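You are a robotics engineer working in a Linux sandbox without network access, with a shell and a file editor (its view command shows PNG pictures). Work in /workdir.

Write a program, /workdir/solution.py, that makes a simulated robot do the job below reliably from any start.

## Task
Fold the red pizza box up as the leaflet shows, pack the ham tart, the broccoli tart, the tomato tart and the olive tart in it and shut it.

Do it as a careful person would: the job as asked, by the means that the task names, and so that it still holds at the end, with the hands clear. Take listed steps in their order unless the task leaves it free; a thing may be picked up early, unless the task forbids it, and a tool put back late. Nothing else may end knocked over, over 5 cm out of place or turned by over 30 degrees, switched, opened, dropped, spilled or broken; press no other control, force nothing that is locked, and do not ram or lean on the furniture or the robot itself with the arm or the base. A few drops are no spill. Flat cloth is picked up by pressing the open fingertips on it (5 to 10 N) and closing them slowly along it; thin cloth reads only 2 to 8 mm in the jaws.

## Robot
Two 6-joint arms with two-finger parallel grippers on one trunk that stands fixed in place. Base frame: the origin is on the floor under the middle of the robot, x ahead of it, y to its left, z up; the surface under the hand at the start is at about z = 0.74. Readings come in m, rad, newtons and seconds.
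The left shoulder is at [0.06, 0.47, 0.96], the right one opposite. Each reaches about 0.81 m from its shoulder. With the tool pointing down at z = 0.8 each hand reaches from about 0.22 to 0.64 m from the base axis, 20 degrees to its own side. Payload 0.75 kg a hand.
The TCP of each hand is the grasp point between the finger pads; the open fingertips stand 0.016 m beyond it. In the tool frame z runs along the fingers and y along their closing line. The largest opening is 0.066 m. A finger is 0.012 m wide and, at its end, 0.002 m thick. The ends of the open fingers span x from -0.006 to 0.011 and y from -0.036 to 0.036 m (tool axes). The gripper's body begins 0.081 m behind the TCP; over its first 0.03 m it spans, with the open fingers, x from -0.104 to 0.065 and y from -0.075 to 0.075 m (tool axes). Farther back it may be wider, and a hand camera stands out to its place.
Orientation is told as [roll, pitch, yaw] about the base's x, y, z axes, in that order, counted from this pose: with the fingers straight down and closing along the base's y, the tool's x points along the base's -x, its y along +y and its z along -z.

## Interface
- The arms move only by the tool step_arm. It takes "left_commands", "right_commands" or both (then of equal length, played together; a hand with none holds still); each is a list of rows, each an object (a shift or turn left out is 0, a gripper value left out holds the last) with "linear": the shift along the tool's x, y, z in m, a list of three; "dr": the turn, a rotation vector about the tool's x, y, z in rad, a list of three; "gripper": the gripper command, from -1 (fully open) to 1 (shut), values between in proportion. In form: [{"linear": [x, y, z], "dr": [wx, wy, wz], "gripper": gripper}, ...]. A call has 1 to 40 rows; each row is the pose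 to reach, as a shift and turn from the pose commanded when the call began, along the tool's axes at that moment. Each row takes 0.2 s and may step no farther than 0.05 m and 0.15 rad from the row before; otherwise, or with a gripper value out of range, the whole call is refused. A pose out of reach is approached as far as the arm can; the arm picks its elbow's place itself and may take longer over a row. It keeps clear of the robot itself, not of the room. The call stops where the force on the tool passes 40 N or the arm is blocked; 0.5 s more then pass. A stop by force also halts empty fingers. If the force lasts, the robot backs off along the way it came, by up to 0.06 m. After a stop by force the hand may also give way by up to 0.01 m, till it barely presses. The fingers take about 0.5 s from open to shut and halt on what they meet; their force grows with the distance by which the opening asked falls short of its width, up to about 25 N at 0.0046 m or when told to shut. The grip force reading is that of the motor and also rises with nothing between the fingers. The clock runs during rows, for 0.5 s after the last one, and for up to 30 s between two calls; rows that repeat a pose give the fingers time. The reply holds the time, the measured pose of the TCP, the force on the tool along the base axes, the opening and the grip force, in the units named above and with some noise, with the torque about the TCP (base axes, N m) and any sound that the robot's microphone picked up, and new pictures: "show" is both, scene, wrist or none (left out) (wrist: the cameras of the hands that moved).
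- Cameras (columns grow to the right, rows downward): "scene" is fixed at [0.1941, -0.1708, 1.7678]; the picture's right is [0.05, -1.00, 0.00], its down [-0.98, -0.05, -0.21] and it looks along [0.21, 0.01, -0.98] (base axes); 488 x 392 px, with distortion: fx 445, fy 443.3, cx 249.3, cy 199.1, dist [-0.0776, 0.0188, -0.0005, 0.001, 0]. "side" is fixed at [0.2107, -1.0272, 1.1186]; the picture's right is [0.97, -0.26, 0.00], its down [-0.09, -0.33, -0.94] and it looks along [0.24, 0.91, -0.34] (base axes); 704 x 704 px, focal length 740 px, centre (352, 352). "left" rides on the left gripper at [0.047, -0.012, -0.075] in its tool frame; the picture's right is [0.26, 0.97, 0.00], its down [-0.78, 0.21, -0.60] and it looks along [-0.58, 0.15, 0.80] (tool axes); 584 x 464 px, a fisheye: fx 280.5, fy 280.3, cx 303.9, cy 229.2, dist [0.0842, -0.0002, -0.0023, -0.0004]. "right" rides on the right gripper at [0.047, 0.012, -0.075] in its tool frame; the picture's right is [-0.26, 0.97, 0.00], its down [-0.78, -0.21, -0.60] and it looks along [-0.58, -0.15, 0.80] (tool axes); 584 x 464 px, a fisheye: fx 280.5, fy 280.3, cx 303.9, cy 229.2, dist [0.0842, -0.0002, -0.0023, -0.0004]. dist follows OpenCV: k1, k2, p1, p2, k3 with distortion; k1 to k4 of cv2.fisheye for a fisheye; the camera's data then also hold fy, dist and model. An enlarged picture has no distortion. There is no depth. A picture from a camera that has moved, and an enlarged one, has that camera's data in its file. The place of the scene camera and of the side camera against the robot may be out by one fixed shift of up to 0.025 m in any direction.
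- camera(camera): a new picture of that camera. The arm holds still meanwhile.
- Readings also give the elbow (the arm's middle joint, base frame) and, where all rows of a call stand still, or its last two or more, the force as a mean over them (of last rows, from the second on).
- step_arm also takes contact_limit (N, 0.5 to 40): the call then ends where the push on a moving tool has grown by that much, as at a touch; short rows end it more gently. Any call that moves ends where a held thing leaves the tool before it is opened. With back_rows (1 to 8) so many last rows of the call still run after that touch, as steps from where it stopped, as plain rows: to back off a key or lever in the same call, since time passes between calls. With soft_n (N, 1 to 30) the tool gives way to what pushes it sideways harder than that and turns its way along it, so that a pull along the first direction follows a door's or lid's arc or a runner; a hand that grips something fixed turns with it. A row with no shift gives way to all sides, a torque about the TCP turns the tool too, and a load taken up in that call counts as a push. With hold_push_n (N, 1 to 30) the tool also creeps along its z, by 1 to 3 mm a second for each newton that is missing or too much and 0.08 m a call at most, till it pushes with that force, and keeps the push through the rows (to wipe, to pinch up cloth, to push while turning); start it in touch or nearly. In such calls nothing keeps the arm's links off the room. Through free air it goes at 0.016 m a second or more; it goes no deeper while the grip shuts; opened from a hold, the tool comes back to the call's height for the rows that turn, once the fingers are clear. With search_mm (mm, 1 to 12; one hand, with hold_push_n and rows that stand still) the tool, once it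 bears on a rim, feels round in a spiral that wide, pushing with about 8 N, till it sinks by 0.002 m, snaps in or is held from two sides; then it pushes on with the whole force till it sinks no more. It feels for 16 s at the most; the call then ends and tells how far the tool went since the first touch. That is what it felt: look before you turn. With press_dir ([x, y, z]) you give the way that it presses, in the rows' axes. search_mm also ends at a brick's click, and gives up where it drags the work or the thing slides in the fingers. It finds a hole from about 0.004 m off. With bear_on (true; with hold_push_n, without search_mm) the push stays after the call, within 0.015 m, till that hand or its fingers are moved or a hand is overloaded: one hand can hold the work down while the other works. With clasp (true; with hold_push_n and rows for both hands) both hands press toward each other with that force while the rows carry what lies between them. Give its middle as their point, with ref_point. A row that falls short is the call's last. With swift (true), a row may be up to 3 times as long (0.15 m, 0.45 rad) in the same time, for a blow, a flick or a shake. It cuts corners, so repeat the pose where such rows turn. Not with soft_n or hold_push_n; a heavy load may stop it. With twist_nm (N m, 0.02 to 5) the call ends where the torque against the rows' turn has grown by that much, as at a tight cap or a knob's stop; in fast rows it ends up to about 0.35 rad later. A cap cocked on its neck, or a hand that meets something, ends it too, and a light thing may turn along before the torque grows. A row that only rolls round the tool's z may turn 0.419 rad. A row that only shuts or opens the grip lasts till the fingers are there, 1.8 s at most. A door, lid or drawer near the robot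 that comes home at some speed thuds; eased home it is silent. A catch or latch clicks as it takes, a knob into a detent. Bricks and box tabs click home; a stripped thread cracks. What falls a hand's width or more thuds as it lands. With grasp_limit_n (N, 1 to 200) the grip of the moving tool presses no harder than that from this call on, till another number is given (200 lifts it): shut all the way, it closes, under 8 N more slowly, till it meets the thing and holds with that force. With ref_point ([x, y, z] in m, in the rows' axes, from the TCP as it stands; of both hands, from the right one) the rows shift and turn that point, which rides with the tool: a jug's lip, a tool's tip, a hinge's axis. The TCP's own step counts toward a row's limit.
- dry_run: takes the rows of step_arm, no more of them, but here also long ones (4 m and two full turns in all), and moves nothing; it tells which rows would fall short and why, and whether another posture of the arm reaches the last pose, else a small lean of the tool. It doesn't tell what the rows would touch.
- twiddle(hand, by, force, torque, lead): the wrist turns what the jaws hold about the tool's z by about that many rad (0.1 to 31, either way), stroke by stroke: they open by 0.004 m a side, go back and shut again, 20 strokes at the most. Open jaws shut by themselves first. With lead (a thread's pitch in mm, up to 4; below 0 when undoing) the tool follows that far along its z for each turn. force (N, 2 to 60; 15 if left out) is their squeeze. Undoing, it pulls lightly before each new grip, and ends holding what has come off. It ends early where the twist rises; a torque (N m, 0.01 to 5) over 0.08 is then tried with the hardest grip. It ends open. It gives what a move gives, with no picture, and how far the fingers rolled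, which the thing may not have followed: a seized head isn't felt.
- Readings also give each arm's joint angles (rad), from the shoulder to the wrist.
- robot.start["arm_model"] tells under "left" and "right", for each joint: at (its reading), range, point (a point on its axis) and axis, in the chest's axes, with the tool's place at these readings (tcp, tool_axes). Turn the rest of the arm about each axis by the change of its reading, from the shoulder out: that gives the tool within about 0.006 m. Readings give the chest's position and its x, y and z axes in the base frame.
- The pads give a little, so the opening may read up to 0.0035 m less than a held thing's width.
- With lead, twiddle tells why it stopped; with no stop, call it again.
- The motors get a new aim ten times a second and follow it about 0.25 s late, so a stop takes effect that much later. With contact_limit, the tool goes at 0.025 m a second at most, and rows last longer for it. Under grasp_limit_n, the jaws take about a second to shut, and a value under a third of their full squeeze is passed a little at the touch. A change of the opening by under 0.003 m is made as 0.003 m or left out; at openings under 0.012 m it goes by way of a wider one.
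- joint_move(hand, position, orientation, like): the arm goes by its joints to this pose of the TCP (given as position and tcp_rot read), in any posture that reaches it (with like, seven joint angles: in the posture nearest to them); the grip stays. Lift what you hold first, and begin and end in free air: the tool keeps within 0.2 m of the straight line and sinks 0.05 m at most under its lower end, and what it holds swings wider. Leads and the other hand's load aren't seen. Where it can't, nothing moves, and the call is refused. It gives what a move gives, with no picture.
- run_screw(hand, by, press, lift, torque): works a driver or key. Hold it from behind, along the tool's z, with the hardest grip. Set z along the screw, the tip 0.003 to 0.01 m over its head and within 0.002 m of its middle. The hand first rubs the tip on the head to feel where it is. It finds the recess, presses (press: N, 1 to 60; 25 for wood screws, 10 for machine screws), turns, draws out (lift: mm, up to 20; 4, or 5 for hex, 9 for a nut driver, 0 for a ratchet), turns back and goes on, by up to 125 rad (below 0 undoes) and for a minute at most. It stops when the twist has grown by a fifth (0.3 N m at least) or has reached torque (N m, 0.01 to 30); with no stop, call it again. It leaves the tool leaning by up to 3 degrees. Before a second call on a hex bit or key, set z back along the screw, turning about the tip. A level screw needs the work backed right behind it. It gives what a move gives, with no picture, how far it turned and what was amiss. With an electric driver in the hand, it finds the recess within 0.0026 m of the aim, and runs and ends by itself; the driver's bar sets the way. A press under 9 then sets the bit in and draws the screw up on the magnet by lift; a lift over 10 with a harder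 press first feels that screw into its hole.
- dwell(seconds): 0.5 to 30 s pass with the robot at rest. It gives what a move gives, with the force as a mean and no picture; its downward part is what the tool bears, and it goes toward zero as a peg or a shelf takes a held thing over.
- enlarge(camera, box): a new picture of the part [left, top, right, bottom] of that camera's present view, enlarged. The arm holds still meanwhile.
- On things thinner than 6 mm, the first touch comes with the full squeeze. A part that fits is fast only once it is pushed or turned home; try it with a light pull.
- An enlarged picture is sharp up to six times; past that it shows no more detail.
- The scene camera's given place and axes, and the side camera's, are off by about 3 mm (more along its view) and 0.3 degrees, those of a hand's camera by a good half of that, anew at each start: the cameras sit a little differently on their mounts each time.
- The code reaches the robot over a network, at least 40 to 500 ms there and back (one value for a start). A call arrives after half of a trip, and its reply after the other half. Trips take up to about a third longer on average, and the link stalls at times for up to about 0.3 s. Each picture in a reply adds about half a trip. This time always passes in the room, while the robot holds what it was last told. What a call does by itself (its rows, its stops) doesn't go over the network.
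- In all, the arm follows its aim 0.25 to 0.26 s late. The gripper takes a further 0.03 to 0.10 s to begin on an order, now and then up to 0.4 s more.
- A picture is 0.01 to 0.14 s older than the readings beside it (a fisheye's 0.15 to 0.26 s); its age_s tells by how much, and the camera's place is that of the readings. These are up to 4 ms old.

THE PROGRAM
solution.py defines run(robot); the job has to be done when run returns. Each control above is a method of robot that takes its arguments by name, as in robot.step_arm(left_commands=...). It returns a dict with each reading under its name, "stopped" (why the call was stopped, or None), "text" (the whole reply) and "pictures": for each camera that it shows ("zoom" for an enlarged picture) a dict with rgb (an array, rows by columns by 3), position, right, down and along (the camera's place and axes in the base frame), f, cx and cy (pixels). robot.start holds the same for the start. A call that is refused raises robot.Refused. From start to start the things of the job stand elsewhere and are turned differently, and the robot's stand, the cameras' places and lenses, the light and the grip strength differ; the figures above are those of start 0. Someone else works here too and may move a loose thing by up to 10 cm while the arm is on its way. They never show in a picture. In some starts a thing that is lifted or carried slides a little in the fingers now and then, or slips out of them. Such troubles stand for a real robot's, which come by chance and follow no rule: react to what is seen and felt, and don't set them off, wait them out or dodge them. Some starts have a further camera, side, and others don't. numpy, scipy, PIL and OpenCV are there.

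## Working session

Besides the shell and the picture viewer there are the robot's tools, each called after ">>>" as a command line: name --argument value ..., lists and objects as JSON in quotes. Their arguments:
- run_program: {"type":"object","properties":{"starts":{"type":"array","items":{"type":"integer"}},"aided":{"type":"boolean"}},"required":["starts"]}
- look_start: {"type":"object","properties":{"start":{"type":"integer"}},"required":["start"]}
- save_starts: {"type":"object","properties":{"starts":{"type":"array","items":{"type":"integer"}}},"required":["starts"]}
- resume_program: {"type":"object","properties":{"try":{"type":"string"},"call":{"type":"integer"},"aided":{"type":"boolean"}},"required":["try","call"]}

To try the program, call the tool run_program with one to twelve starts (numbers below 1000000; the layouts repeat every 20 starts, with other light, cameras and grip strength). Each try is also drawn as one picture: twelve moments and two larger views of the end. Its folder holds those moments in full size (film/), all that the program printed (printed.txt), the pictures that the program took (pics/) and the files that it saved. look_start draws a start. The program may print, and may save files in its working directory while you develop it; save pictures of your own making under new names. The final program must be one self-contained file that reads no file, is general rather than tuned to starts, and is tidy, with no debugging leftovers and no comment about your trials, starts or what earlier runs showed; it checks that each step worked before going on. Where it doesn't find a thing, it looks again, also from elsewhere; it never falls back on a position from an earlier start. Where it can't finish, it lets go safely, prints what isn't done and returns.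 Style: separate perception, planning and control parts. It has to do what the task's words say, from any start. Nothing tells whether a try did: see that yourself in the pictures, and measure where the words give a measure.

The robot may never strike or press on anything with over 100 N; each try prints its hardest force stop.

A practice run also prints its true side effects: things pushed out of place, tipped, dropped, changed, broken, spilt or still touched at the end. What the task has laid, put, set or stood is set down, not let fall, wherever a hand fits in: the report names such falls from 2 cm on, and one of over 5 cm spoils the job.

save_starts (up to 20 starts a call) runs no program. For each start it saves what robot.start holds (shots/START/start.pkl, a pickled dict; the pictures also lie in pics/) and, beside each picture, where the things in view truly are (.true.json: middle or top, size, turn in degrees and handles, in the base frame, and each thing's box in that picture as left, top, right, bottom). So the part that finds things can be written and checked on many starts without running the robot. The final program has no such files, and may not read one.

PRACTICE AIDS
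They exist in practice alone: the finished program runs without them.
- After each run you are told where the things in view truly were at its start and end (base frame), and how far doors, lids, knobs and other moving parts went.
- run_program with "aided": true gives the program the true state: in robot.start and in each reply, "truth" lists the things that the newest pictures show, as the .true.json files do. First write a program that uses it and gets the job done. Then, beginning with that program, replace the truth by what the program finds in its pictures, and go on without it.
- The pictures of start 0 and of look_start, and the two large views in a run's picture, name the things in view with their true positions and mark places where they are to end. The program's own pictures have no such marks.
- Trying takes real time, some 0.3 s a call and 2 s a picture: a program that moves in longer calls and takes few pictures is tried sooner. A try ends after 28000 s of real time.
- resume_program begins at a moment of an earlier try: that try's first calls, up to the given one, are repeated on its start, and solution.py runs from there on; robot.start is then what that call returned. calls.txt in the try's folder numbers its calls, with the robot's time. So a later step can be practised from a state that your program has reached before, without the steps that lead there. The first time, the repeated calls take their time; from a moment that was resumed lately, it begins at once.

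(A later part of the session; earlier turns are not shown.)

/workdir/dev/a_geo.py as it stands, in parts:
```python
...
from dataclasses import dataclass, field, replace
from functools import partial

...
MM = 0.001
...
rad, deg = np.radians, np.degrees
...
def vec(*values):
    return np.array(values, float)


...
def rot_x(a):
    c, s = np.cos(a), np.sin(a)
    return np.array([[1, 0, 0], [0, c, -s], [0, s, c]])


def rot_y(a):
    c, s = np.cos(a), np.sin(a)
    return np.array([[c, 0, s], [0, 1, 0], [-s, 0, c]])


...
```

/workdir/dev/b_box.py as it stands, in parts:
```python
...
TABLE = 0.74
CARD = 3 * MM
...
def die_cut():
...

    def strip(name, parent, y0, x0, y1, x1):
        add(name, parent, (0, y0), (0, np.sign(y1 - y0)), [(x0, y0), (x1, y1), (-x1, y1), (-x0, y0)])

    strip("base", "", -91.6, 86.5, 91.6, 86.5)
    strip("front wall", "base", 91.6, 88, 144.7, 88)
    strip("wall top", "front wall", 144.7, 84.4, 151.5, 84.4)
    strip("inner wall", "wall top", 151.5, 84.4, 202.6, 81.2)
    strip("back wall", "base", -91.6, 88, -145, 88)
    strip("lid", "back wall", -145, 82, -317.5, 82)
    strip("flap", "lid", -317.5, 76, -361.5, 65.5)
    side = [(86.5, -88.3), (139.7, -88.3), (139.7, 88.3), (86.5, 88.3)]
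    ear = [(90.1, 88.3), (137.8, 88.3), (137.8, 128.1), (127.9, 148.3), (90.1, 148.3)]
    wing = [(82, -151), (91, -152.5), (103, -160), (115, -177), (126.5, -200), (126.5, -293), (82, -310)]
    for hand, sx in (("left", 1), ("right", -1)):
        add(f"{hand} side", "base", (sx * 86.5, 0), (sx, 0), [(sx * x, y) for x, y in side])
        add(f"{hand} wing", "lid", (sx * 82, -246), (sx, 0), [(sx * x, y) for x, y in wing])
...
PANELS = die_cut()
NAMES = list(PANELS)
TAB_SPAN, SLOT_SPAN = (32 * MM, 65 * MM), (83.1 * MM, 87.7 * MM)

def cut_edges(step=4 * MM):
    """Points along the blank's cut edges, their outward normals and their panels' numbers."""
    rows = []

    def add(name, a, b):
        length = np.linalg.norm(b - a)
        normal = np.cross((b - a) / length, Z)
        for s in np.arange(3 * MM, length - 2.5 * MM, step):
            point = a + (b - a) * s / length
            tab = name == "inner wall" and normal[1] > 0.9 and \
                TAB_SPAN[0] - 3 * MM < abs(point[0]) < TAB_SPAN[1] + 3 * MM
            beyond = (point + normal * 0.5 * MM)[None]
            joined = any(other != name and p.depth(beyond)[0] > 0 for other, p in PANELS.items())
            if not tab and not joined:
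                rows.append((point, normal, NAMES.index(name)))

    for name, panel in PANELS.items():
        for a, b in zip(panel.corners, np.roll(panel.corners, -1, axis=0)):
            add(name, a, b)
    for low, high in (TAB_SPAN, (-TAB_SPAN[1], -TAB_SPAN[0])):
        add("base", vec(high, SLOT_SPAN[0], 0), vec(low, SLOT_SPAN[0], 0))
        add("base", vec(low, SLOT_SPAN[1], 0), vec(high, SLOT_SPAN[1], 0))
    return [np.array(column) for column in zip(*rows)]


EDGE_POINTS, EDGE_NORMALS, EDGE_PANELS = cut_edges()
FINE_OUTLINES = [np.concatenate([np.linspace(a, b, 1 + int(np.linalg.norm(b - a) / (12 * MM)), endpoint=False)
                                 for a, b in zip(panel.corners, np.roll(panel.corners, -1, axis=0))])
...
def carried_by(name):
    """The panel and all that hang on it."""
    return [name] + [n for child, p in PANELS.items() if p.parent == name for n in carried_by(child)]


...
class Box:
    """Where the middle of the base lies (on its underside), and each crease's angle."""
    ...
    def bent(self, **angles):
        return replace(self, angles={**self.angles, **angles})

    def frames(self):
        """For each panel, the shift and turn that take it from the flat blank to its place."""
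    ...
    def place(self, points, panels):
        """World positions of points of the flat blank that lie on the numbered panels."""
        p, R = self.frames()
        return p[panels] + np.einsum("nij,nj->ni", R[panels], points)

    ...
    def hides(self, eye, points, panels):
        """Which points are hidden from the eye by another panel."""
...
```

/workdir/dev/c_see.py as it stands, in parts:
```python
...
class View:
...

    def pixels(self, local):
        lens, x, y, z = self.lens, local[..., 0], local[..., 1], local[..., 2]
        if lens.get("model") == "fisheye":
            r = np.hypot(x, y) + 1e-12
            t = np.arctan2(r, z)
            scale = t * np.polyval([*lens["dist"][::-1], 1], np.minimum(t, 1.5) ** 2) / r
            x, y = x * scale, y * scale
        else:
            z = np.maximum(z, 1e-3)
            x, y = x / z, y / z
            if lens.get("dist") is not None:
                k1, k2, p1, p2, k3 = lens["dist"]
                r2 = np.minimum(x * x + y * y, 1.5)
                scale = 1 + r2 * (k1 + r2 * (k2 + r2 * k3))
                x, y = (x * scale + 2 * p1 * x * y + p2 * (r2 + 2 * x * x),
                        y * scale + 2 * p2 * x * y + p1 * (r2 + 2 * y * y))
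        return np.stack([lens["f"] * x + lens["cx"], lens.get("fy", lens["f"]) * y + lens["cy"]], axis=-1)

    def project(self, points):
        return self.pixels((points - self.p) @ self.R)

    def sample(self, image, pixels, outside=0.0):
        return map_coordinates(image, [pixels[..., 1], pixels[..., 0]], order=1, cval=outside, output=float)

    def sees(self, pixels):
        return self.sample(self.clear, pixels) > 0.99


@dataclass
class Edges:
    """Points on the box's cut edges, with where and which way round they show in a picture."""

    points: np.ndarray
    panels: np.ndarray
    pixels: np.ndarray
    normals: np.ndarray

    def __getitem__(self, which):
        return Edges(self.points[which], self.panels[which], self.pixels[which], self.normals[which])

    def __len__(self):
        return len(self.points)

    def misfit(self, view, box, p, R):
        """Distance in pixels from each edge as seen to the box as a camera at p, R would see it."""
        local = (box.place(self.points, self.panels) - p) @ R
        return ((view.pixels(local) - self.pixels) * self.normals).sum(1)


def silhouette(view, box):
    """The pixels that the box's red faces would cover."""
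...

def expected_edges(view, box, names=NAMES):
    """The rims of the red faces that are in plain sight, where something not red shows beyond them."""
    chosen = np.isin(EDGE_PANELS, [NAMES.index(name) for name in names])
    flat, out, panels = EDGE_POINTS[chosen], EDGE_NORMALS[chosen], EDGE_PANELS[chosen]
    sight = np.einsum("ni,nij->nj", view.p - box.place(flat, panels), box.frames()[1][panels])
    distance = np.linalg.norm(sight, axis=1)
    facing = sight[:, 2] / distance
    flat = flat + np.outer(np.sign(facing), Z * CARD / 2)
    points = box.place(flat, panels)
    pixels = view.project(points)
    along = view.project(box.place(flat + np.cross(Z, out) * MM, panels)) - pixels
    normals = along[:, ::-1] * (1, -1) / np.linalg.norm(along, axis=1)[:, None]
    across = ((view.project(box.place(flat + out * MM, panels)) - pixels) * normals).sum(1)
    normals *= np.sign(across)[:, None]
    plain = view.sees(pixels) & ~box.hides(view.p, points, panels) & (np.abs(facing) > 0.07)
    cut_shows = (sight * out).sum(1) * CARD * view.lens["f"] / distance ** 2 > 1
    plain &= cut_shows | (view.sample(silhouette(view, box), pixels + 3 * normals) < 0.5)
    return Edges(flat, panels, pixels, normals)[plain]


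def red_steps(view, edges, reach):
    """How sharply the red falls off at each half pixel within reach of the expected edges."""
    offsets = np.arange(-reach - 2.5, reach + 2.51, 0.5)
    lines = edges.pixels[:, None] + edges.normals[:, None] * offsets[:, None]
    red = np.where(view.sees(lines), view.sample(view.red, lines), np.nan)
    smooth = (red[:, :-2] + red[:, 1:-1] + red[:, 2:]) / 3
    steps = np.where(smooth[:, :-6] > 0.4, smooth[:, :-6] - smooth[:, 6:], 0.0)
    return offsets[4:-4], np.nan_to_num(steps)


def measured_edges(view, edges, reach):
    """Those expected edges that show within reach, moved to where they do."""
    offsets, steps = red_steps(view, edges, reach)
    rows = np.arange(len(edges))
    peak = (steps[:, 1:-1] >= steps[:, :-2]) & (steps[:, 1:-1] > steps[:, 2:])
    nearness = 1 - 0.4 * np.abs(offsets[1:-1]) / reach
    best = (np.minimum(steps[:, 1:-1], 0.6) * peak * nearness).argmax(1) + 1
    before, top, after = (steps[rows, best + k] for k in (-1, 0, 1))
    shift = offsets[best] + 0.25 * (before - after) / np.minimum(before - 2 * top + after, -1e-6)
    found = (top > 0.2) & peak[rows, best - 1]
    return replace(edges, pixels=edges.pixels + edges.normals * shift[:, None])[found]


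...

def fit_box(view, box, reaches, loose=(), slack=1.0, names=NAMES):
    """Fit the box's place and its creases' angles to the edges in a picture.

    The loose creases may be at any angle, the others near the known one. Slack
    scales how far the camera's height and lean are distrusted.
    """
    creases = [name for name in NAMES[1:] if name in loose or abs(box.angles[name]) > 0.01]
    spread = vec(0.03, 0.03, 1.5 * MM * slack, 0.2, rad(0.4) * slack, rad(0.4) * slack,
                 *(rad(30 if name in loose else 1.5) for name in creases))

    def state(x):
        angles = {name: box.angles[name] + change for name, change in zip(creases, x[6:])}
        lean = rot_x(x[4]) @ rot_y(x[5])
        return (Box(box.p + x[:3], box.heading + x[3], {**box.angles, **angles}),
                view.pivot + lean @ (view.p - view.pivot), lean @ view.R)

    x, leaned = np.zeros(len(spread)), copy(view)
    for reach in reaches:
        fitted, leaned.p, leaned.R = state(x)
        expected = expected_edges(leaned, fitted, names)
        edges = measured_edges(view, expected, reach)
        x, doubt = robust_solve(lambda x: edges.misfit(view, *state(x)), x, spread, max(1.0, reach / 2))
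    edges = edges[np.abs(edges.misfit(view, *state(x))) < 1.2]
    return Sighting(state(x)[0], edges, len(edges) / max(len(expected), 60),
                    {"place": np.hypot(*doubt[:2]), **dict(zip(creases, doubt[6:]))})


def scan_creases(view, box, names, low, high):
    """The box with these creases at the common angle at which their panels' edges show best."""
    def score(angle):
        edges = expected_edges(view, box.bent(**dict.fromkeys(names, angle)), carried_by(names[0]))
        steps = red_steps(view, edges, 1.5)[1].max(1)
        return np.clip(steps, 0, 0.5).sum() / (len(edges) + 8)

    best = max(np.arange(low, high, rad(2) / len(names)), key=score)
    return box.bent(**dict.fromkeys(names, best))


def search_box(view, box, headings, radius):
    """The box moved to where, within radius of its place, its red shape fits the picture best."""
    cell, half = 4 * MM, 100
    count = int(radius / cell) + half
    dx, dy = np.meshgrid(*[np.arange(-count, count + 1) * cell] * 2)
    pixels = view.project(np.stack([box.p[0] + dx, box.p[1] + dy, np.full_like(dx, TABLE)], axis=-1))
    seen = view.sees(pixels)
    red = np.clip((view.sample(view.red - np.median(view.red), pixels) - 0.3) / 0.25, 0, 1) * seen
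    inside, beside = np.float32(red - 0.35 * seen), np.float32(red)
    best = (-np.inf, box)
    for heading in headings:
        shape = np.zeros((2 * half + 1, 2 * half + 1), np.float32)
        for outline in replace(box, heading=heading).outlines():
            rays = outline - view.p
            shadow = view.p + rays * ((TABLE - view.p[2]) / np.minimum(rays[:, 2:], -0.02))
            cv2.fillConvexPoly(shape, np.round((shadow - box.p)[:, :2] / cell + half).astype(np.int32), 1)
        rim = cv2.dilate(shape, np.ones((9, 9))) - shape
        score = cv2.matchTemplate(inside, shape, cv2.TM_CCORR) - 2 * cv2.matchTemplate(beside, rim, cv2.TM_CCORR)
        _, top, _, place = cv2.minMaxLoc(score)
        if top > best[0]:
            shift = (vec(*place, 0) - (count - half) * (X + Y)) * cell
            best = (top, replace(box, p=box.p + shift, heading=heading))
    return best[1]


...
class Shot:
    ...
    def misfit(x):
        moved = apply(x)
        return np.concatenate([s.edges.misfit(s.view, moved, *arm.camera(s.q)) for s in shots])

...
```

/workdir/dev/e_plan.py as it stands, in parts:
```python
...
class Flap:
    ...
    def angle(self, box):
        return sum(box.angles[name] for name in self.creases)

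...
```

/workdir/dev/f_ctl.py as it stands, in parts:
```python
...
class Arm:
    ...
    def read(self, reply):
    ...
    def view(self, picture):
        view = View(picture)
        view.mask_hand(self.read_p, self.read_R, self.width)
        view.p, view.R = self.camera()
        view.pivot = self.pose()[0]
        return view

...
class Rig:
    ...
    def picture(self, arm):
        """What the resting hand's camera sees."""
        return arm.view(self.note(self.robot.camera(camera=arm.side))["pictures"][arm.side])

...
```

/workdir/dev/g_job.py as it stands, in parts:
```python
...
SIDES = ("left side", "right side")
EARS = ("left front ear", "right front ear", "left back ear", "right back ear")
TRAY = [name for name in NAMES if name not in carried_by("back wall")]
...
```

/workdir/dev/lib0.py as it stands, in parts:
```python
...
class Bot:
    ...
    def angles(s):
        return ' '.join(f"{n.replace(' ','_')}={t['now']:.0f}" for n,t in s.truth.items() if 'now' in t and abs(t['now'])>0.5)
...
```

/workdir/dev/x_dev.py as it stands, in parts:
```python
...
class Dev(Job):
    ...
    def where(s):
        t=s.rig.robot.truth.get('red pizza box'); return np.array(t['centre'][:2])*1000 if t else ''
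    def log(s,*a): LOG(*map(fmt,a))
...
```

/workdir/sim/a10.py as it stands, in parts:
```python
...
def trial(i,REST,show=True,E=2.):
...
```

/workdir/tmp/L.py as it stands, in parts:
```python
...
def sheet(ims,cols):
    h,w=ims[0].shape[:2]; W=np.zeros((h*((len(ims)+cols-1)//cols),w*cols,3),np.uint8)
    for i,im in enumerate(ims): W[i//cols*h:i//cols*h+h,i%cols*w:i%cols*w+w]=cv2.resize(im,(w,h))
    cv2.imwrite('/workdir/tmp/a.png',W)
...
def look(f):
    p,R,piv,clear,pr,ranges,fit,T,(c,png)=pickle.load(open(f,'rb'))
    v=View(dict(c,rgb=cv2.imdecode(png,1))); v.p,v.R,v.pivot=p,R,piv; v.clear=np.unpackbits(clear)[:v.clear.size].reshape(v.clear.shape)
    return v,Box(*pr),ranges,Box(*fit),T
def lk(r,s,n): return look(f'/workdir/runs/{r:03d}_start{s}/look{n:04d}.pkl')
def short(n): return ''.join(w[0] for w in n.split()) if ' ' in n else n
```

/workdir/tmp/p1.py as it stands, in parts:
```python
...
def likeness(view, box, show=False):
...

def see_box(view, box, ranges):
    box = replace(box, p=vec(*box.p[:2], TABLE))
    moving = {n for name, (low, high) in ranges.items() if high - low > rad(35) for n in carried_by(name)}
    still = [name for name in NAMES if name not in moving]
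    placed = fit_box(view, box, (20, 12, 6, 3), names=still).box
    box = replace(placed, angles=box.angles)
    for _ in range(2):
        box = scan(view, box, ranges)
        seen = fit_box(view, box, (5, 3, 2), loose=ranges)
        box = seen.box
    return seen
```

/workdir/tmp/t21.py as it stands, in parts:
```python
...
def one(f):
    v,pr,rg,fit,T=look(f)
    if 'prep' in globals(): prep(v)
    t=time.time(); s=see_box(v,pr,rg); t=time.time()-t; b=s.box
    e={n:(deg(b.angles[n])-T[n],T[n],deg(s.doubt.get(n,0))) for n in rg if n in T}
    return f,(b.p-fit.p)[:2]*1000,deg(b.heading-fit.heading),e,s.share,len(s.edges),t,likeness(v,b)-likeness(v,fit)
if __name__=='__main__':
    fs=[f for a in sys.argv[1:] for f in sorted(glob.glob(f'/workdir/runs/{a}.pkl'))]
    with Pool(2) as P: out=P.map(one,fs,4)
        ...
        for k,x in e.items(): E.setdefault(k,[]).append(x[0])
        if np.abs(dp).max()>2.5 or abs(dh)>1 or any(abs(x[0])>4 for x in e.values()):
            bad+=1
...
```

```bash
cd /workdir && python3 - <<'EOF'
s=open('dev/c_see.py').read()
a=s.index('def scan_creases'); b=s.index('def search_box')
s=s[:a]+'''def likeness(view, box):
    """How well the box's red faces, and the bare cut edges that run across them, explain a picture."""
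    shifts, turns = (column[EDGE_PANELS] for column in box.frames())
    points = shifts + np.einsum("nij,nj->ni", turns, EDGE_POINTS)
    sight = view.p - points
    areas = np.einsum("ni,nij,nj->n", sight, turns, EDGE_NORMALS) / np.linalg.norm(sight, axis=1) ** 3
    shown = areas > 0
    shown[shown] = ~box.hides(view.p, points[shown], EDGE_PANELS[shown])
    mask, pixels = silhouette(view, box), view.project(points[shown])
    cuts = (areas[shown] * view.sample(mask, pixels) * view.sample(view.groove, pixels)).sum()
    return cv2.mean(view.card, mask)[0] * cv2.countNonZero(mask) + cuts * 8 * MM * CARD * view.lens["f"] ** 2


def scan_creases(view, box, ranges, usual):
    """Set one crease after another to the angle in its range that explains the picture best.

    Where a panel doesn't show, its crease goes to the usual angle. A crease is
    also tried with a later one turning the other way, which keeps that panel's slope.
    """
    def merit(trial):
        return likeness(view, trial) - 100 * sum(abs(trial.angles[name] - usual[name]) for name in ranges)

    for name in sorted(ranges, key=NAMES.index):
        trials = [box.bent(**{name: angle}) for angle in np.arange(*ranges[name], rad(2))]
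        for later in ranges.keys() & set(carried_by(name)[1:]):
            if PANELS[later].out @ PANELS[name].out > 0.5:
                slope = box.angles[name] + box.angles[later]
                trials += [box.bent(**{name: angle, later: slope - angle}) for angle in np.arange(*ranges[name], rad(2))
                           if ranges[later][0] < slope - angle < ranges[later][1]]
        box = max([box] + trials, key=merit)
    return box


'''+s[b:]
s=s.replace('''@dataclass
class Shot:''','''def see_box(view, box, ranges):
    """Find the box again, near its last place or else farther off; the named creases may be anywhere in their ranges."""
    usual = {name: np.clip(box.angles[name], *span) for name, span in ranges.items()}
    last = replace(box.bent(**usual), p=vec(*box.p[:2], TABLE))
    middle = last.bent(**{name: np.mean(span) for name, span in ranges.items()})
    moved = {panel for name, span in ranges.items() if np.ptp(span) > rad(35) for panel in carried_by(name)}

    def starts():
        shifted = fit_box(view, last, (20, 12, 6, 3), names=set(NAMES) - moved).box
        yield from (replace(shifted, angles=guess.angles) for guess in (last, middle))
        yield last
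        for guess in (last, middle):
            found = search_box(view, guess, last.heading + rad(np.arange(-45, 46, 3)), 0.13)
            yield replace(fit_box(view, found, (12, 6, 3), names=set(NAMES) - moved).box, angles=guess.angles)

    sightings = []
    for guess in starts():
        for reaches in ((8, 5, 3), (3, 2)):
            seen = fit_box(view, scan_creases(view, guess, ranges, usual), reaches, ranges)
            guess = replace(seen.box, p=vec(*seen.box.p[:2], TABLE), angles=guess.angles)
            guess = guess.bent(**{name: seen.box.angles[name] for name in ranges})
        sightings.append(seen)
        best = max(sightings, key=lambda seen: likeness(view, seen.box))
        if len(sightings) > 1 and best.share > 0.8:
            break
    return best


@dataclass
class Shot:''')
s=s.replace('''    def pixels(self, local):''','''    @cached_property
    def card(self):
        """1 where a pixel is the card's red, -1 where it isn't, 0 where that can't be told."""
        return np.float32(np.clip((self.red - 0.3) / 0.2, -1, 1) * self.clear)

    @cached_property
    def groove(self):
        """Above 0 along thin lines that are less red than both their sides."""
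        depth = cv2.morphologyEx(self.red, cv2.MORPH_BLACKHAT, cv2.getStructuringElement(cv2.MORPH_ELLIPSE, (13, 13)))
        return np.float32(np.clip((depth - 0.2) / 0.2, -0.6, 1.5) * self.clear)

    def pixels(self, local):''')
s=s.replace("smooth[:, :-6] > 0.4","smooth[:, :-6] > 0.3")
open('dev/c_see.py','w').write(s)
EOF
head -20 dev/a_geo.py | grep import; sed -i 's/^from functools import partial/from functools import cached_property, partial/' dev/a_geo.py; sed -i 's/any(abs(x\[0\])>4 for x in e.values())/any(abs(x[0])>4 and (x[2]<14 or k not in EARS) for k,x in e.items())/' tmp/t21.py; time python3 tmp/t21.py '062_start*/look*'
```

```text
from contextlib import contextmanager
from copy import copy
from dataclasses import dataclass, field, replace
from functools import partial
import cv2
import numpy as np
from scipy.ndimage import map_coordinates
from scipy.optimize import least_squares
from scipy.spatial.transform import Rotation
1/0095 [-0.1 -0.7] -0.0 s0.99 n185 dl-64 rs:14-5~8 rbe:0+2~4
1/0105 [1.1 0. ] -0.2 s0.97 n178 dl24 rs:22-11~8 rbe:0+6~6
1/0114 [ 1.6 -0.1] -0.3 s0.98 n181 dl-28 rs:31-7~4 rbe:0+4~4
13/0048 [-0.1 -0.5] 0.0 s0.99 n189 dl-110 rs:16-6~8 rbe:0+2~4
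13/0057 [0.5 0.4] -0.2 s0.95 n179 dl-71 rs:28-5~5
13/0373 [0.1 1.1] -0.2 s0.92 n173 dl-701 fw:14-4~4 iw:93+4~5
13/0385 [-0.5  0.8] -0.1 s0.97 n177 dl-669 fw:23-3~2 iw:94+5~4
13/0441 [-0.5  1.1] 0.0 s0.88 n185 dl-208 wt:1+11~17 iw:48-16~16
13/0474 [-0.3  2. ] 0.1 s0.90 n135 dl-620 fw:90+3~2 wt:80-21~28
13/0531 [ 0.8 -0.6] -0.1 s0.93 n100 dl95 rw:21-10~6
13/0543 [ 1.9 -0.8] -0.3 s0.92 n98 dl27 rw:28-6~3
13/0555 [ 5.2 -2. ] -1.0 s0.82 n83 dl4 rw:38-5~2
13/0565 [ 3.3 -1.1] -0.6 s0.93 n56 dl143 
13/0576 [-0.9 -0.7] -0.0 s0.82 n88 dl-52 flap:21-27~5
13/0631 [-0.4  1.1] -0.3 s0.92 n168 dl1672 lid:18+7~6 flap:48+4~6
16/0046 [ 1.6 -0.3] -0.0 s0.95 n176 dl133 rs:17-9~8 rfe:0+5~5
16/0058 [ 2.4 -0.8] -0.0 s0.98 n181 dl-89 rs:29-7~2 rfe:0+2~2
16/0069 [ 1.7 -0.6] 0.0 s0.99 n182 dl-66 rs:38-5~1
16/0350 [0.3 0.8] -0.1 s0.95 n186 dl-333 fw:16-5~3 iw:93+6~4
16/0451 [0.1 0.9] -0.0 s0.95 n155 dl1 fw:90+2~2 wt:80-24~27
16/0520 [ 0.6 -0.8] 0.0 s0.87 n88 dl79 rw:21-22~10
16/0624 [-0.   0.5] -0.2 s0.97 n145 dl884 flap:51+5~8
16/0810 [ 0.1 -0.2] -0.0 s0.91 n85 dl-29 lid:94-4~21
29/0124 [0.4 0.2] -0.1 s0.99 n185 dl135 rs:17-6~8 rbe:0+2~5
29/0134 [ 1.4 -0. ] -0.2 s0.98 n175 dl46 rs:28-5~4 rbe:0+3~3
29/0146 [ 1.5 -0.6] -0.3 s0.99 n172 dl20 rs:36-5~3 rbe:0+3~2
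29/0460 [0.1 0.9] 0.0 s0.89 n180 dl-1790 wt:1-10~29 iw:45+5~30
29/0477 [ 3.1 -1.2] -0.7 s0.75 n129 dl777 
29/0493 [-0.1  0.8] 0.0 s0.96 n170 dl-303 wt:80-27~23 iw:99-8~21
3/0095 [ 1.1 -0.5] 0.0 s0.98 n183 dl111 rs:17-7~5 rfe:0+2~3
3/0107 [ 1.3 -0.6] 0.1 s0.99 n180 dl-27 rs:25-6~2
3/0119 [ 0.7 -0.4] -0.0 s0.97 n179 dl-123 rs:34-4~2
3/0467 [-0.3  0.7] 0.1 s0.94 n180 dl-16 wt:1+8~17 iw:47-13~16
3/0501 [0.1 2.1] 0.1 s0.95 n142 dl-810 fw:90+3~2 wt:79-20~28
3/0574 [-2.7 -0.8] 0.4 s0.96 n99 dl-137 rw:21-6~6
3/0583 [-0.7 -0.4] 0.1 s0.98 n98 dl-110 rw:32-5~3
3/0874 [-19.9  85.5] -15.6 s0.02 n2 dl4689 bw:16+74~21 lid:44-44~25
8/0048 [0. 0.] -0.0 s1.00 n193 dl-17 rs:17-4~8 rbe:0+2~4
8/0060 [0.9 0.3] -0.2 s0.99 n188 dl65 rs:28-5~4 rbe:0+3~3
8/0388 [0.2 0.6] -0.1 s0.96 n181 dl-362 fw:16-5~3 iw:93+6~4
8/0399 [0.2 0.4] -0.1 s0.95 n179 dl-238 fw:22-3~2 iw:93+5~4
8/0453 [-0.   0.7] 0.0 s0.93 n180 dl471 wt:3+16~16 iw:46-19~15
8/0486 [-0.4  0.7] 0.0 s0.94 n152 dl48 wt:36+6~19 iw:66-5~18
8/0509 [-0.2  1.1] 0.0 s0.96 n181 dl208 wt:29+24~15 iw:32-26~13
48 bad of 330 t 0.5258040370363177
rs:-0.9/5.6 rfe:0.1/7.1 rbe:0.7/4.8 ls:0.6/1.3 lfe:-0.4/1.6 lbe:0.0/10.4 iw:0.6/7.4 fw:-0.1/3.3 wt:5.4/23.7 lw:0.5/2.0 rw:0.8/6.3 flap:1.3/5.3 lid:1.8/14.4 bw:74.2/74.2
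real	1m29.417s
user	2m56.127s
sys	0m0.700s
```

```bash
cd /workdir && cat > tmp/t23.py <<'EOF'
exec(open('/workdir/tmp/L.py').read())
ims=[]
for a in sys.argv[1:]:
    r,s,n=map(int,a.split(','))
    v,pr,rg,fit,T=lk(r,s,n); seen=see_box(v,pr,rg); tr=fit_box(v,fit,(3,2))
    k=2; im=cv2.resize(v.rgb[...,::-1],None,fx=k,fy=k,interpolation=cv2.INTER_CUBIC)
    for q in expected_edges(v,fit).pixels: cv2.circle(im,(int((q[0]+.5)*k),int((q[1]+.5)*k)),1,(255,0,0),-1)
    for q in seen.edges.pixels: cv2.circle(im,(int((q[0]+.5)*k),int((q[1]+.5)*k)),1,(0,255,0),-1)
    ims.append(im[:520,160:1060])
sheet(ims,2)
EOF
python3 tmp/t23.py 62,16,58 62,16,350 62,13,441 62,13,555
```

```text
(no output)
```

View /workdir/tmp/a.png

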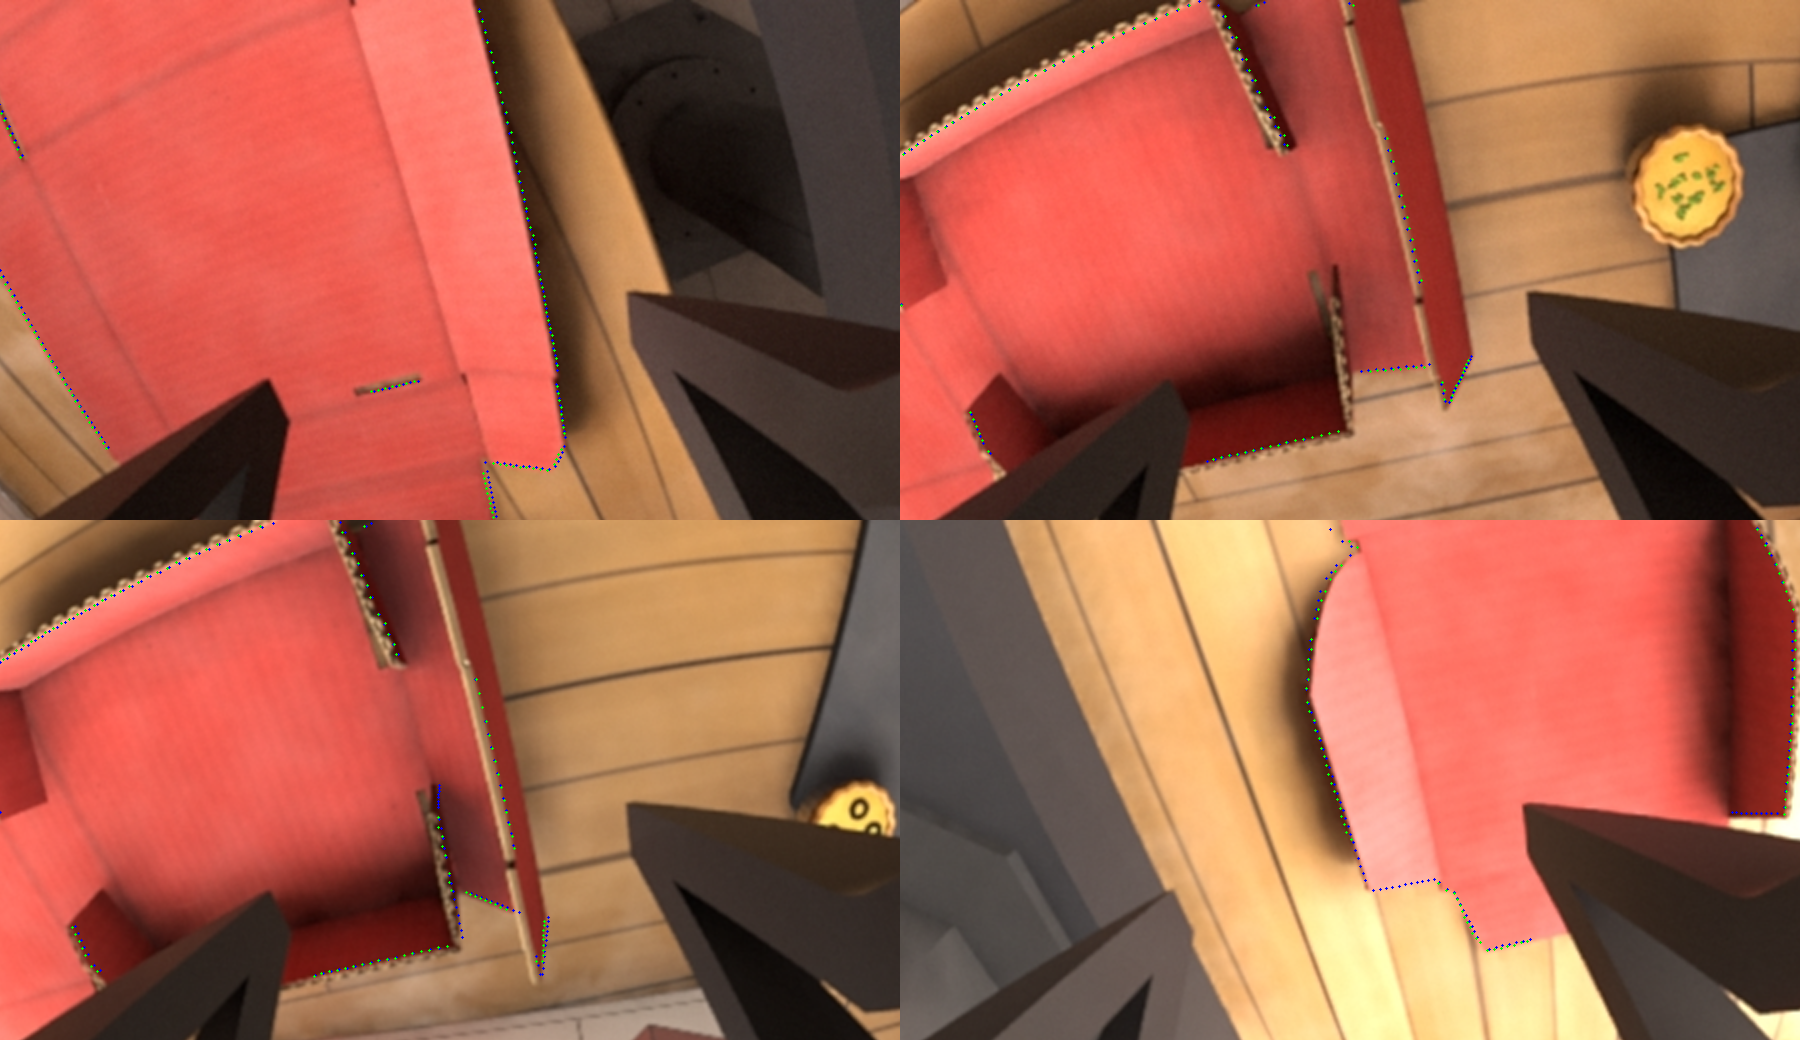

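```bash
cd /workdir && python3 - <<'EOF'
s=open('dev/b_box.py').read()
a=s.index('def cut_edges'); b=s.index('FINE_OUTLINES')
s=s[:a]+'''def panel_edges(step=4 * MM):
    """Points along the panels' edges, their outward normals, their panels' numbers and their kinds."""
    rows = []

    def add(name, a, b):
        length = np.linalg.norm(b - a)
        normal = np.cross((b - a) / length, Z)
        for s in np.arange(3 * MM, length - 2.5 * MM, step):
            point = a + (b - a) * s / length
            tab = name == "inner wall" and normal[1] > 0.9 and \\
                TAB_SPAN[0] - 3 * MM < abs(point[0]) < TAB_SPAN[1] + 3 * MM
            beyond = (point + normal * 0.5 * MM)[None]
            joined = any(other != name and p.depth(beyond)[0] > 0 for other, p in PANELS.items())
            kind = CUT if not joined else OWN_CREASE if normal @ PANELS[name].out < -0.9 else NEXT_CREASE
            if not tab:
                rows.append((point, normal, NAMES.index(name), kind))

    for name, panel in PANELS.items():
        for a, b in zip(panel.corners, np.roll(panel.corners, -1, axis=0)):
            add(name, a, b)
    for low, high in (TAB_SPAN, (-TAB_SPAN[1], -TAB_SPAN[0])):
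        add("base", vec(high, SLOT_SPAN[0], 0), vec(low, SLOT_SPAN[0], 0))
        add("base", vec(low, SLOT_SPAN[1], 0), vec(high, SLOT_SPAN[1], 0))
    return [np.array(column) for column in zip(*rows)]


CUT, OWN_CREASE, NEXT_CREASE = range(3)
EDGE_POINTS, EDGE_NORMALS, EDGE_PANELS, EDGE_KINDS = panel_edges()
'''+s[b:]
open('dev/b_box.py','w').write(s)

s=open('dev/c_see.py').read()
s=s.replace('''    """Points on the box's cut edges, with where and which way round they show in a picture."""
''','''    """Points on the box's edges, with where and which way round they show in a picture.

    A valley is the inside of a crease: there only the shading changes, not the colour.
    """
''')
s=s.replace('''    normals: np.ndarray

    def __getitem__(self, which):
        return Edges(self.points[which], self.panels[which], self.pixels[which], self.normals[which])
''','''    normals: np.ndarray
    valleys: np.ndarray

    def __getitem__(self, which):
        return Edges(*(column[which] for column in vars(self).values()))
''')
a=s.index('def expected_edges'); b=s.index('def measured_edges')
s=s[:a]+'''def expected_edges(view, box, names=NAMES):
    """The rims of the red faces that are in plain sight and stand out from what is beyond them."""
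    chosen = np.isin(EDGE_PANELS, [NAMES.index(name) for name in names])
    flat, out, panels, kinds = (column[chosen] for column in (EDGE_POINTS, EDGE_NORMALS, EDGE_PANELS, EDGE_KINDS))
    sight = np.einsum("ni,nij->nj", view.p - box.place(flat, panels), box.frames()[1][panels])
    distance = np.linalg.norm(sight, axis=1)
    facing = sight[:, 2] / distance
    bends = vec(0, *box.angles.values())[panels]
    valleys = (kinds == OWN_CREASE) & (facing > 0.2) & (bends > rad(6))
    flat = flat + CARD / 2 * (np.outer(np.sign(facing), Z) - out * (valleys * np.tan(bends / 2))[:, None])
    points = box.place(flat, panels)
    pixels = view.project(points)
    along = view.project(box.place(flat + np.cross(Z, out) * MM, panels)) - pixels
    normals = along[:, ::-1] * (1, -1) / np.linalg.norm(along, axis=1)[:, None]
    across = ((view.project(box.place(flat + out * MM, panels)) - pixels) * normals).sum(1)
    normals *= np.sign(across)[:, None]
    plain = view.sees(pixels) & ~box.hides(view.p, points, panels) & (np.abs(facing) > 0.07)
    cut_shows = (kinds == CUT) & ((sight * out).sum(1) * CARD * view.lens["f"] / distance ** 2 > 1)
    skyline = view.sample(silhouette(view, box), pixels + 1.5 * normals) < 0.5
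    return Edges(flat, panels, pixels, normals, valleys)[plain & (valleys | cut_shows | skyline)]


def edge_steps(view, edges, reach):
    """How sharply the red falls off, or the shading changes, at each half pixel within reach of the edges."""
    offsets = np.arange(-reach - 2.5, reach + 2.51, 0.5)
    lines = edges.pixels[:, None] + edges.normals[:, None] * offsets[:, None]

    def both_sides(image):
        values = np.where(view.sees(lines), view.sample(image, lines), np.nan)
        smooth = (values[:, :-2] + values[:, 1:-1] + values[:, 2:]) / 3
        return smooth[:, :-6], smooth[:, 6:]

    inside, beyond = both_sides(view.red)
    shading = 3 * np.abs(np.subtract(*both_sides(view.log[..., 1]))) * (beyond > 0.3)
    steps = np.where(edges.valleys[:, None], shading, inside - beyond) * (inside > 0.3)
    return offsets[4:-4], np.nan_to_num(steps)


'''+s[b:]
s=s.replace("red_steps(view","edge_steps(view")
s=s.replace("    shown = areas > 0\n","    shown = (areas > 0) & (EDGE_KINDS == CUT)\n")
s=s.replace('''def fit_box(view, box, reaches, loose=(), slack=1.0, names=NAMES):''','''def fit_box(view, box, reaches, ranges=(), slack=1.0, names=NAMES):''')
s=s.replace('''    The loose creases may be at any angle, the others near the known one. Slack
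    scales how far the camera's height and lean are distrusted.''','''    Creases with a range may turn freely, the others hardly. Slack scales how
    far the camera's height and lean are distrusted.''')
s=s.replace("if name in loose or abs","if name in ranges or abs").replace("*(rad(30 if name in loose else 1.5) for name in creases))","*(np.ptp(ranges[name]) / 3 if name in ranges else rad(1.5) for name in creases))")
s=s.replace("guess = guess.bent(**{name: seen.box.angles[name] for name in ranges})","guess = guess.bent(**{name: np.clip(seen.box.angles[name], *span) for name, span in ranges.items()})")
open('dev/c_see.py','w').write(s)
s=open('tmp/t21.py').read()
s=s.replace("    return f,(b.p","    if 'wall top' in e and 'inner wall' in e: w=e.pop('wall top'); i=e['inner wall']; e['inner wall']=(w[0]+i[0],w[1]+i[1],0)\n    return f,(b.p")
open('tmp/t21.py','w').write(s)
EOF
time python3 tmp/t21.py '062_start*/look*'
```

```text
1/0095 [ 1.3 -0.2] -0.2 s0.91 n204 dl13 rs:14-8~6 rbe:0+4~3
1/0105 [ 1.3 -0. ] -0.2 s0.92 n212 dl34 rs:22-11~7 rbe:0+6~5
1/0114 [ 1.3 -0.1] -0.3 s0.99 n216 dl-33 rs:31-6~2 rbe:0+3~3
13/0048 [ 1.4 -0. ] -0.2 s0.92 n209 dl-8 rs:16-8~6 rbe:0+4~3
13/0057 [1.2 0.6] -0.3 s0.94 n216 dl-24 rs:28-7~3 rbe:0+2~3
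13/0090 [4.3 1. ] -1.0 s0.90 n150 dl731 rs:88-3~16 rfe:-14+14~14
13/0160 [-5.   1.5] -1.3 s0.82 n141 dl982 lbe:-19+19~14
13/0198 [-0.2  0.1] -0.1 s0.69 n214 dl-59 rfe:-13+6~11
13/0373 [-0.3  0.7] -0.0 s0.83 n265 dl-98 fw:14+5~2 iw:93-7~3
13/0441 [-0.4  1. ] 0.1 s0.81 n259 dl-235 fw:52+4~2 iw:49-7~0
13/0474 [-0.2  1.7] 0.1 s0.86 n151 dl-525 fw:90+2~2 iw:179-20~0
13/0518 [ 1.2 -0.1] -0.0 s0.93 n86 dl-433 lw:84-7~25
13/0531 [ 3.7 -0.5] -0.5 s0.74 n134 dl296 rw:21-8~6
13/0543 [ 4.7 -1.1] -0.7 s0.79 n143 dl191 rw:28-11~3
13/0555 [ 5.8 -1.9] -1.0 s0.77 n139 dl132 rw:38-6~2
13/0576 [-1.4 -0.1] 0.5 s0.74 n98 dl-6 flap:21-25~6
13/0585 [0.5 1.5] -0.1 s0.70 n113 dl-67 flap:33-4~2
16/0046 [ 2.5 -0.9] -0.0 s0.95 n222 dl-85 rs:17-13~6 rfe:0+7~4
16/0058 [ 2.1 -0.7] -0.0 s0.95 n227 dl-1 rs:29-6~1 rfe:0+2~2
16/0089 [ 0.4 -0.3] 0.0 s0.94 n198 dl-145 rbe:-22+20~13
16/0190 [0.  0.4] -0.0 s0.68 n191 dl-30 rfe:-22+14~11
16/0451 [0.2 0.8] -0.1 s0.92 n180 dl33 fw:90+2~2 iw:179-17~0
16/0520 [ 2.6 -1.3] -0.1 s0.82 n138 dl-101 rw:21-6~7
16/0530 [ 6.2 -2.2] -0.7 s0.80 n134 dl16 rw:32-10~3
16/0541 [ 3.3 -0.9] -0.3 s0.76 n120 dl-11 
16/0810 [-0.8  0.8] -0.5 s0.93 n111 dl-71 lid:94-6~3
29/0124 [ 1.5 -0. ] -0.2 s0.96 n260 dl178 rs:17-6~4 rbe:0+2~3
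29/0134 [ 1.7 -0.1] -0.2 s0.96 n251 dl115 rs:28-5~2 rbe:0+3~2
29/0146 [ 1.4 -0.7] -0.2 s0.95 n245 dl-12 rs:36-4~1 rbe:0+3~2
29/0223 [ 0.1 -0.5] 0.0 s0.85 n209 dl-476 rfe:-21-12~11
29/0292 [ 2.7 -0.1] -0.5 s0.86 n250 dl433 rbe:80-3~26
29/0390 [-0.6 -0.3] 0.0 s0.86 n266 dl354 fw:16+3~2 iw:93-5~3
29/0460 [0.2 0.8] 0.1 s0.88 n259 dl-341 fw:46+4~1 iw:46-5~0
29/0477 [ 3.5 -1.2] -0.8 s0.77 n158 dl806 
29/0493 [-0.2  0.5] 0.1 s0.94 n187 dl-242 iw:179-8~0
3/0095 [ 1.1 -0.7] 0.0 s0.95 n224 dl159 rs:17-8~4 rfe:0+3~3
3/0107 [ 1.  -0.1] 0.1 s0.96 n224 dl-12 rs:25-4~2
3/0242 [-0.  -0.6] 0.0 s0.91 n223 dl-255 rfe:-24-6~11
3/0419 [-0.9 -0.4] 0.1 s0.87 n262 dl383 fw:13+3~2 iw:93-4~3
3/0467 [-0.3  0.5] 0.1 s0.87 n262 dl73 fw:53+3~2 iw:48-5~0
3/0501 [0.1 2.3] 0.1 s0.88 n150 dl-835 fw:90+3~2 iw:179-16~0
3/0574 [-1.6 -0.8] 0.3 s0.91 n155 dl-54 rw:21-7~6
3/0583 [ 1.  -0.7] 0.0 s0.92 n154 dl0 rw:32-7~2
3/0595 [ 1.2 -0.6] -0.0 s0.88 n137 dl-61 rw:34-5~2
52 bad of 330 t 0.6950504064559937
rs:-0.9/6.3 rfe:0.0/6.2 rbe:0.2/3.7 ls:1.3/2.1 lfe:-0.5/1.7 lbe:0.0/10.4 iw:-0.7/4.8 fw:0.7/3.3 lw:-0.1/2.1 rw:0.4/7.8 flap:-0.8/4.4 lid:0.0/13.3 bw:75.2/75.2
real	1m57.769s
user	3m51.066s
sys	0m0.950s
```

```bash
cd /workdir && cat > tmp/t24.py <<'EOF'
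exec(open('/workdir/tmp/L.py').read())
def sym(n): return short(n.replace('left ','').replace('right ','').replace('front ear','ear').replace('back ear','ear'))
def key(i):
    n=NAMES[EDGE_PANELS[i]]; P=PANELS[n]; d=EDGE_NORMALS[i].copy(); p=EDGE_POINTS[i]
    if p[0]<0: d[0]*=-1
    if 'back ear' in n: d[1]*=-1
    return f"{sym(n)}{'cvn'[EDGE_KINDS[i]]}{deg(np.arctan2(d[1]+1e-9,d[0])):.0f}"
KEYS=np.array([key(i) for i in range(len(EDGE_POINTS))]); K=sorted(set(KEYS))
H=sorted({sym(n) for n in NAMES[1:]}); names=K+['H'+h for h in H]+['Z'+h for h in H]+['cx','cy','f','k1']
A=np.zeros((len(names),)*2); g=np.zeros(len(names)); r2=0; N=0
for f in [f for a in sys.argv[1:] for f in sorted(glob.glob(f'/workdir/runs/{a}.pkl'))]:
    v,pr,rg,fit,T=look(f)
    if 'back wall' in rg: continue
    fit=replace(fit,p=vec(*fit.p[:2],TABLE)); s=fit_box(v,fit,(4,3,3)); e=s.edges
    if s.share<.6: continue
    fit=replace(s.box,angles=fit.angles)
    idx=np.array([np.argmin(np.linalg.norm(EDGE_POINTS[:,:2]-p[:2],axis=1)+(EDGE_PANELS!=k)) for p,k in zip(e.points,e.panels)])
    def mis(x=np.zeros(6),e=e):
        lean=rot_x(x[4])@rot_y(x[5])
        return e.misfit(v,Box(fit.p+x[:3],fit.heading+x[3],fit.angles),v.pivot+lean@(v.p-v.pivot),lean@v.R)
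    r=mis(); Jp=np.stack([(mis(1e-6*q)-r)/1e-6 for q in np.eye(6)],1)
    dn=(mis(e=replace(e,points=e.points+EDGE_NORMALS[idx]*1e-5))-r)*100
    J=[dn*(KEYS[idx]==k) for k in K]
    for ax in 'HZ':
        for h in H:
            ps=[P for n,P in PANELS.items() if n!='base' and sym(n)==h]
            for P in ps: P.hinge=P.hinge+(P.out if ax=='H' else Z)*1e-5
            J.append((mis()-r)*100)
            for P in ps: P.hinge=P.hinge-(P.out if ax=='H' else Z)*1e-5
    q=e.pixels-(v.lens['cx'],v.lens['cy']); rr=(q**2).sum(1)/280**2
    J+=[e.normals[:,0],e.normals[:,1],(q*e.normals).sum(1)/280,(q*e.normals).sum(1)/280*rr]
    J=np.stack(J,1); M=np.eye(len(r))-Jp@np.linalg.solve(Jp.T@Jp+np.diag(vec(.03,.03,.005,.2,.02,.02)**-2*.1),Jp.T)
    A+=J.T@M@J; g+=J.T@M@r; r2+=r@M@r; N+=len(r)
for label,free in (('lens',['cx','cy','f','k1']),('edges',K),('all',names)):
    i=[names.index(n) for n in free]; Ai=A[np.ix_(i,i)]; C=np.linalg.inv(Ai+np.eye(len(i))*3); x=-C@g[i]
    print(label,np.sqrt(r2/N).round(3),np.sqrt((r2+2*g[i]@x+x@Ai@x)/N).round(3))
    if label!='edges': print(' '.join(f'{n}:{a:+.2f}~{b:.1f}' for n,a,b in zip(free,x,np.sqrt(np.diag(C))) if b<.5))
EOF
time python3 tmp/t24.py '062_start*/look*'
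```

```text
lens 0.458 0.439
cx:-2.88~0.2 cy:+3.85~0.1 f:+1.52~0.1 k1:+0.45~0.0
edges 0.458 0.411
all 0.458 0.4
basec-90:-0.13~0.1 basec0:+0.40~0.2 basen0:-0.33~0.1 bwc-90:+0.53~0.1 bwc0:-0.76~0.1 earc0:+0.22~0.1 earc180:-0.69~0.1 earc26:+0.05~0.1 earc90:-0.08~0.1 earv-90:-0.44~0.1 flapc-13:+0.30~0.1 flapc-90:+0.07~0.2 flapv90:+1.04~0.2 fwc0:+0.18~0.1 fwc90:+0.90~0.2 fwv-90:+0.77~0.1 iwc4:-0.31~0.1 iwc90:+0.46~0.1 iwv-90:-1.05~0.1 lidc-90:+0.35~0.2 lidc0:+0.72~0.1 lidn0:+0.22~0.3 sidec0:+0.07~0.1 sidec90:+0.16~0.5 siden-90:-0.07~0.2 siden90:-0.56~0.2 sidev180:-0.25~0.1 wingc-69:+0.19~0.2 wingc0:+0.26~0.1 wingc27:+0.31~0.0 wingc35:-0.34~0.0 wingc58:-0.46~0.1 wingc81:-0.03~0.1 wingv180:+0.19~0.1 wtc0:-0.41~0.1 wtn90:-1.19~0.3 Hear:-0.07~0.1 Hflap:-0.36~0.3 Hfw:-0.96~0.1 Hiw:-0.01~0.1 Hside:+0.19~0.1 Hwing:+0.05~0.2 Hwt:-0.89~0.2 Zear:-0.07~0.1 Zflap:+0.55~0.2 Zfw:+0.53~0.1 Ziw:-0.41~0.1 Zside:-0.04~0.0 Zwing:-0.29~0.1 Zwt:-0.17~0.4 cx:-2.76~0.2 cy:+3.34~0.2 f:+1.23~0.2 k1:+0.28~0.1
real	0m18.:00s
user	0m35.727s
sys	0m0.199s
```

```bash
cd /workdir && for s in 3 8 13 16 29; do python3 tmp/t24.py "062_start$s/look*" | awk 'NR<=2{printf "%s ",$0} NR==5{print $(NF-3),$(NF-2),$(NF-1),$NF}'; done
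```

```text
lens 0.428 0.412 cx:-2.05~0.4 cy:+2.32~0.3 f:+1.68~0.2 k1:+0.17~0.1 cx:-2.35~0.4 cy:+1.45~0.4 f:+0.82~0.3 k1:+0.16~0.1
lens 0.431 0.404 cx:-0.78~0.4 cy:+3.98~0.3 f:+1.35~0.2 k1:+0.03~0.1 cx:-0.45~0.4 cy:+1.38~0.4 f:-0.01~0.3 k1:-0.54~0.1
lens 0.485 0.463 cx:-2.23~0.4 cy:+3.22~0.3 f:+1.19~0.2 k1:+0.66~0.1 cx:-1.08~0.4 cy:+1.65~0.4 f:+0.33~0.3 k1:+0.46~0.1
lens 0.522 0.495 cx:-4.10~0.4 cy:+2.95~0.3 f:+0.29~0.2 k1:+0.93~0.1 cx:-4.04~0.4 cy:+1.94~0.4 f:-0.27~0.3 k1:+0.73~0.1
lens 0.438 0.42 cx:-0.99~0.4 cy:+2.73~0.3 f:+1.50~0.2 k1:+0.48~0.1 cx:-0.61~0.4 cy:+1.32~0.4 f:+0.60~0.3 k1:+0.55~0.1
```

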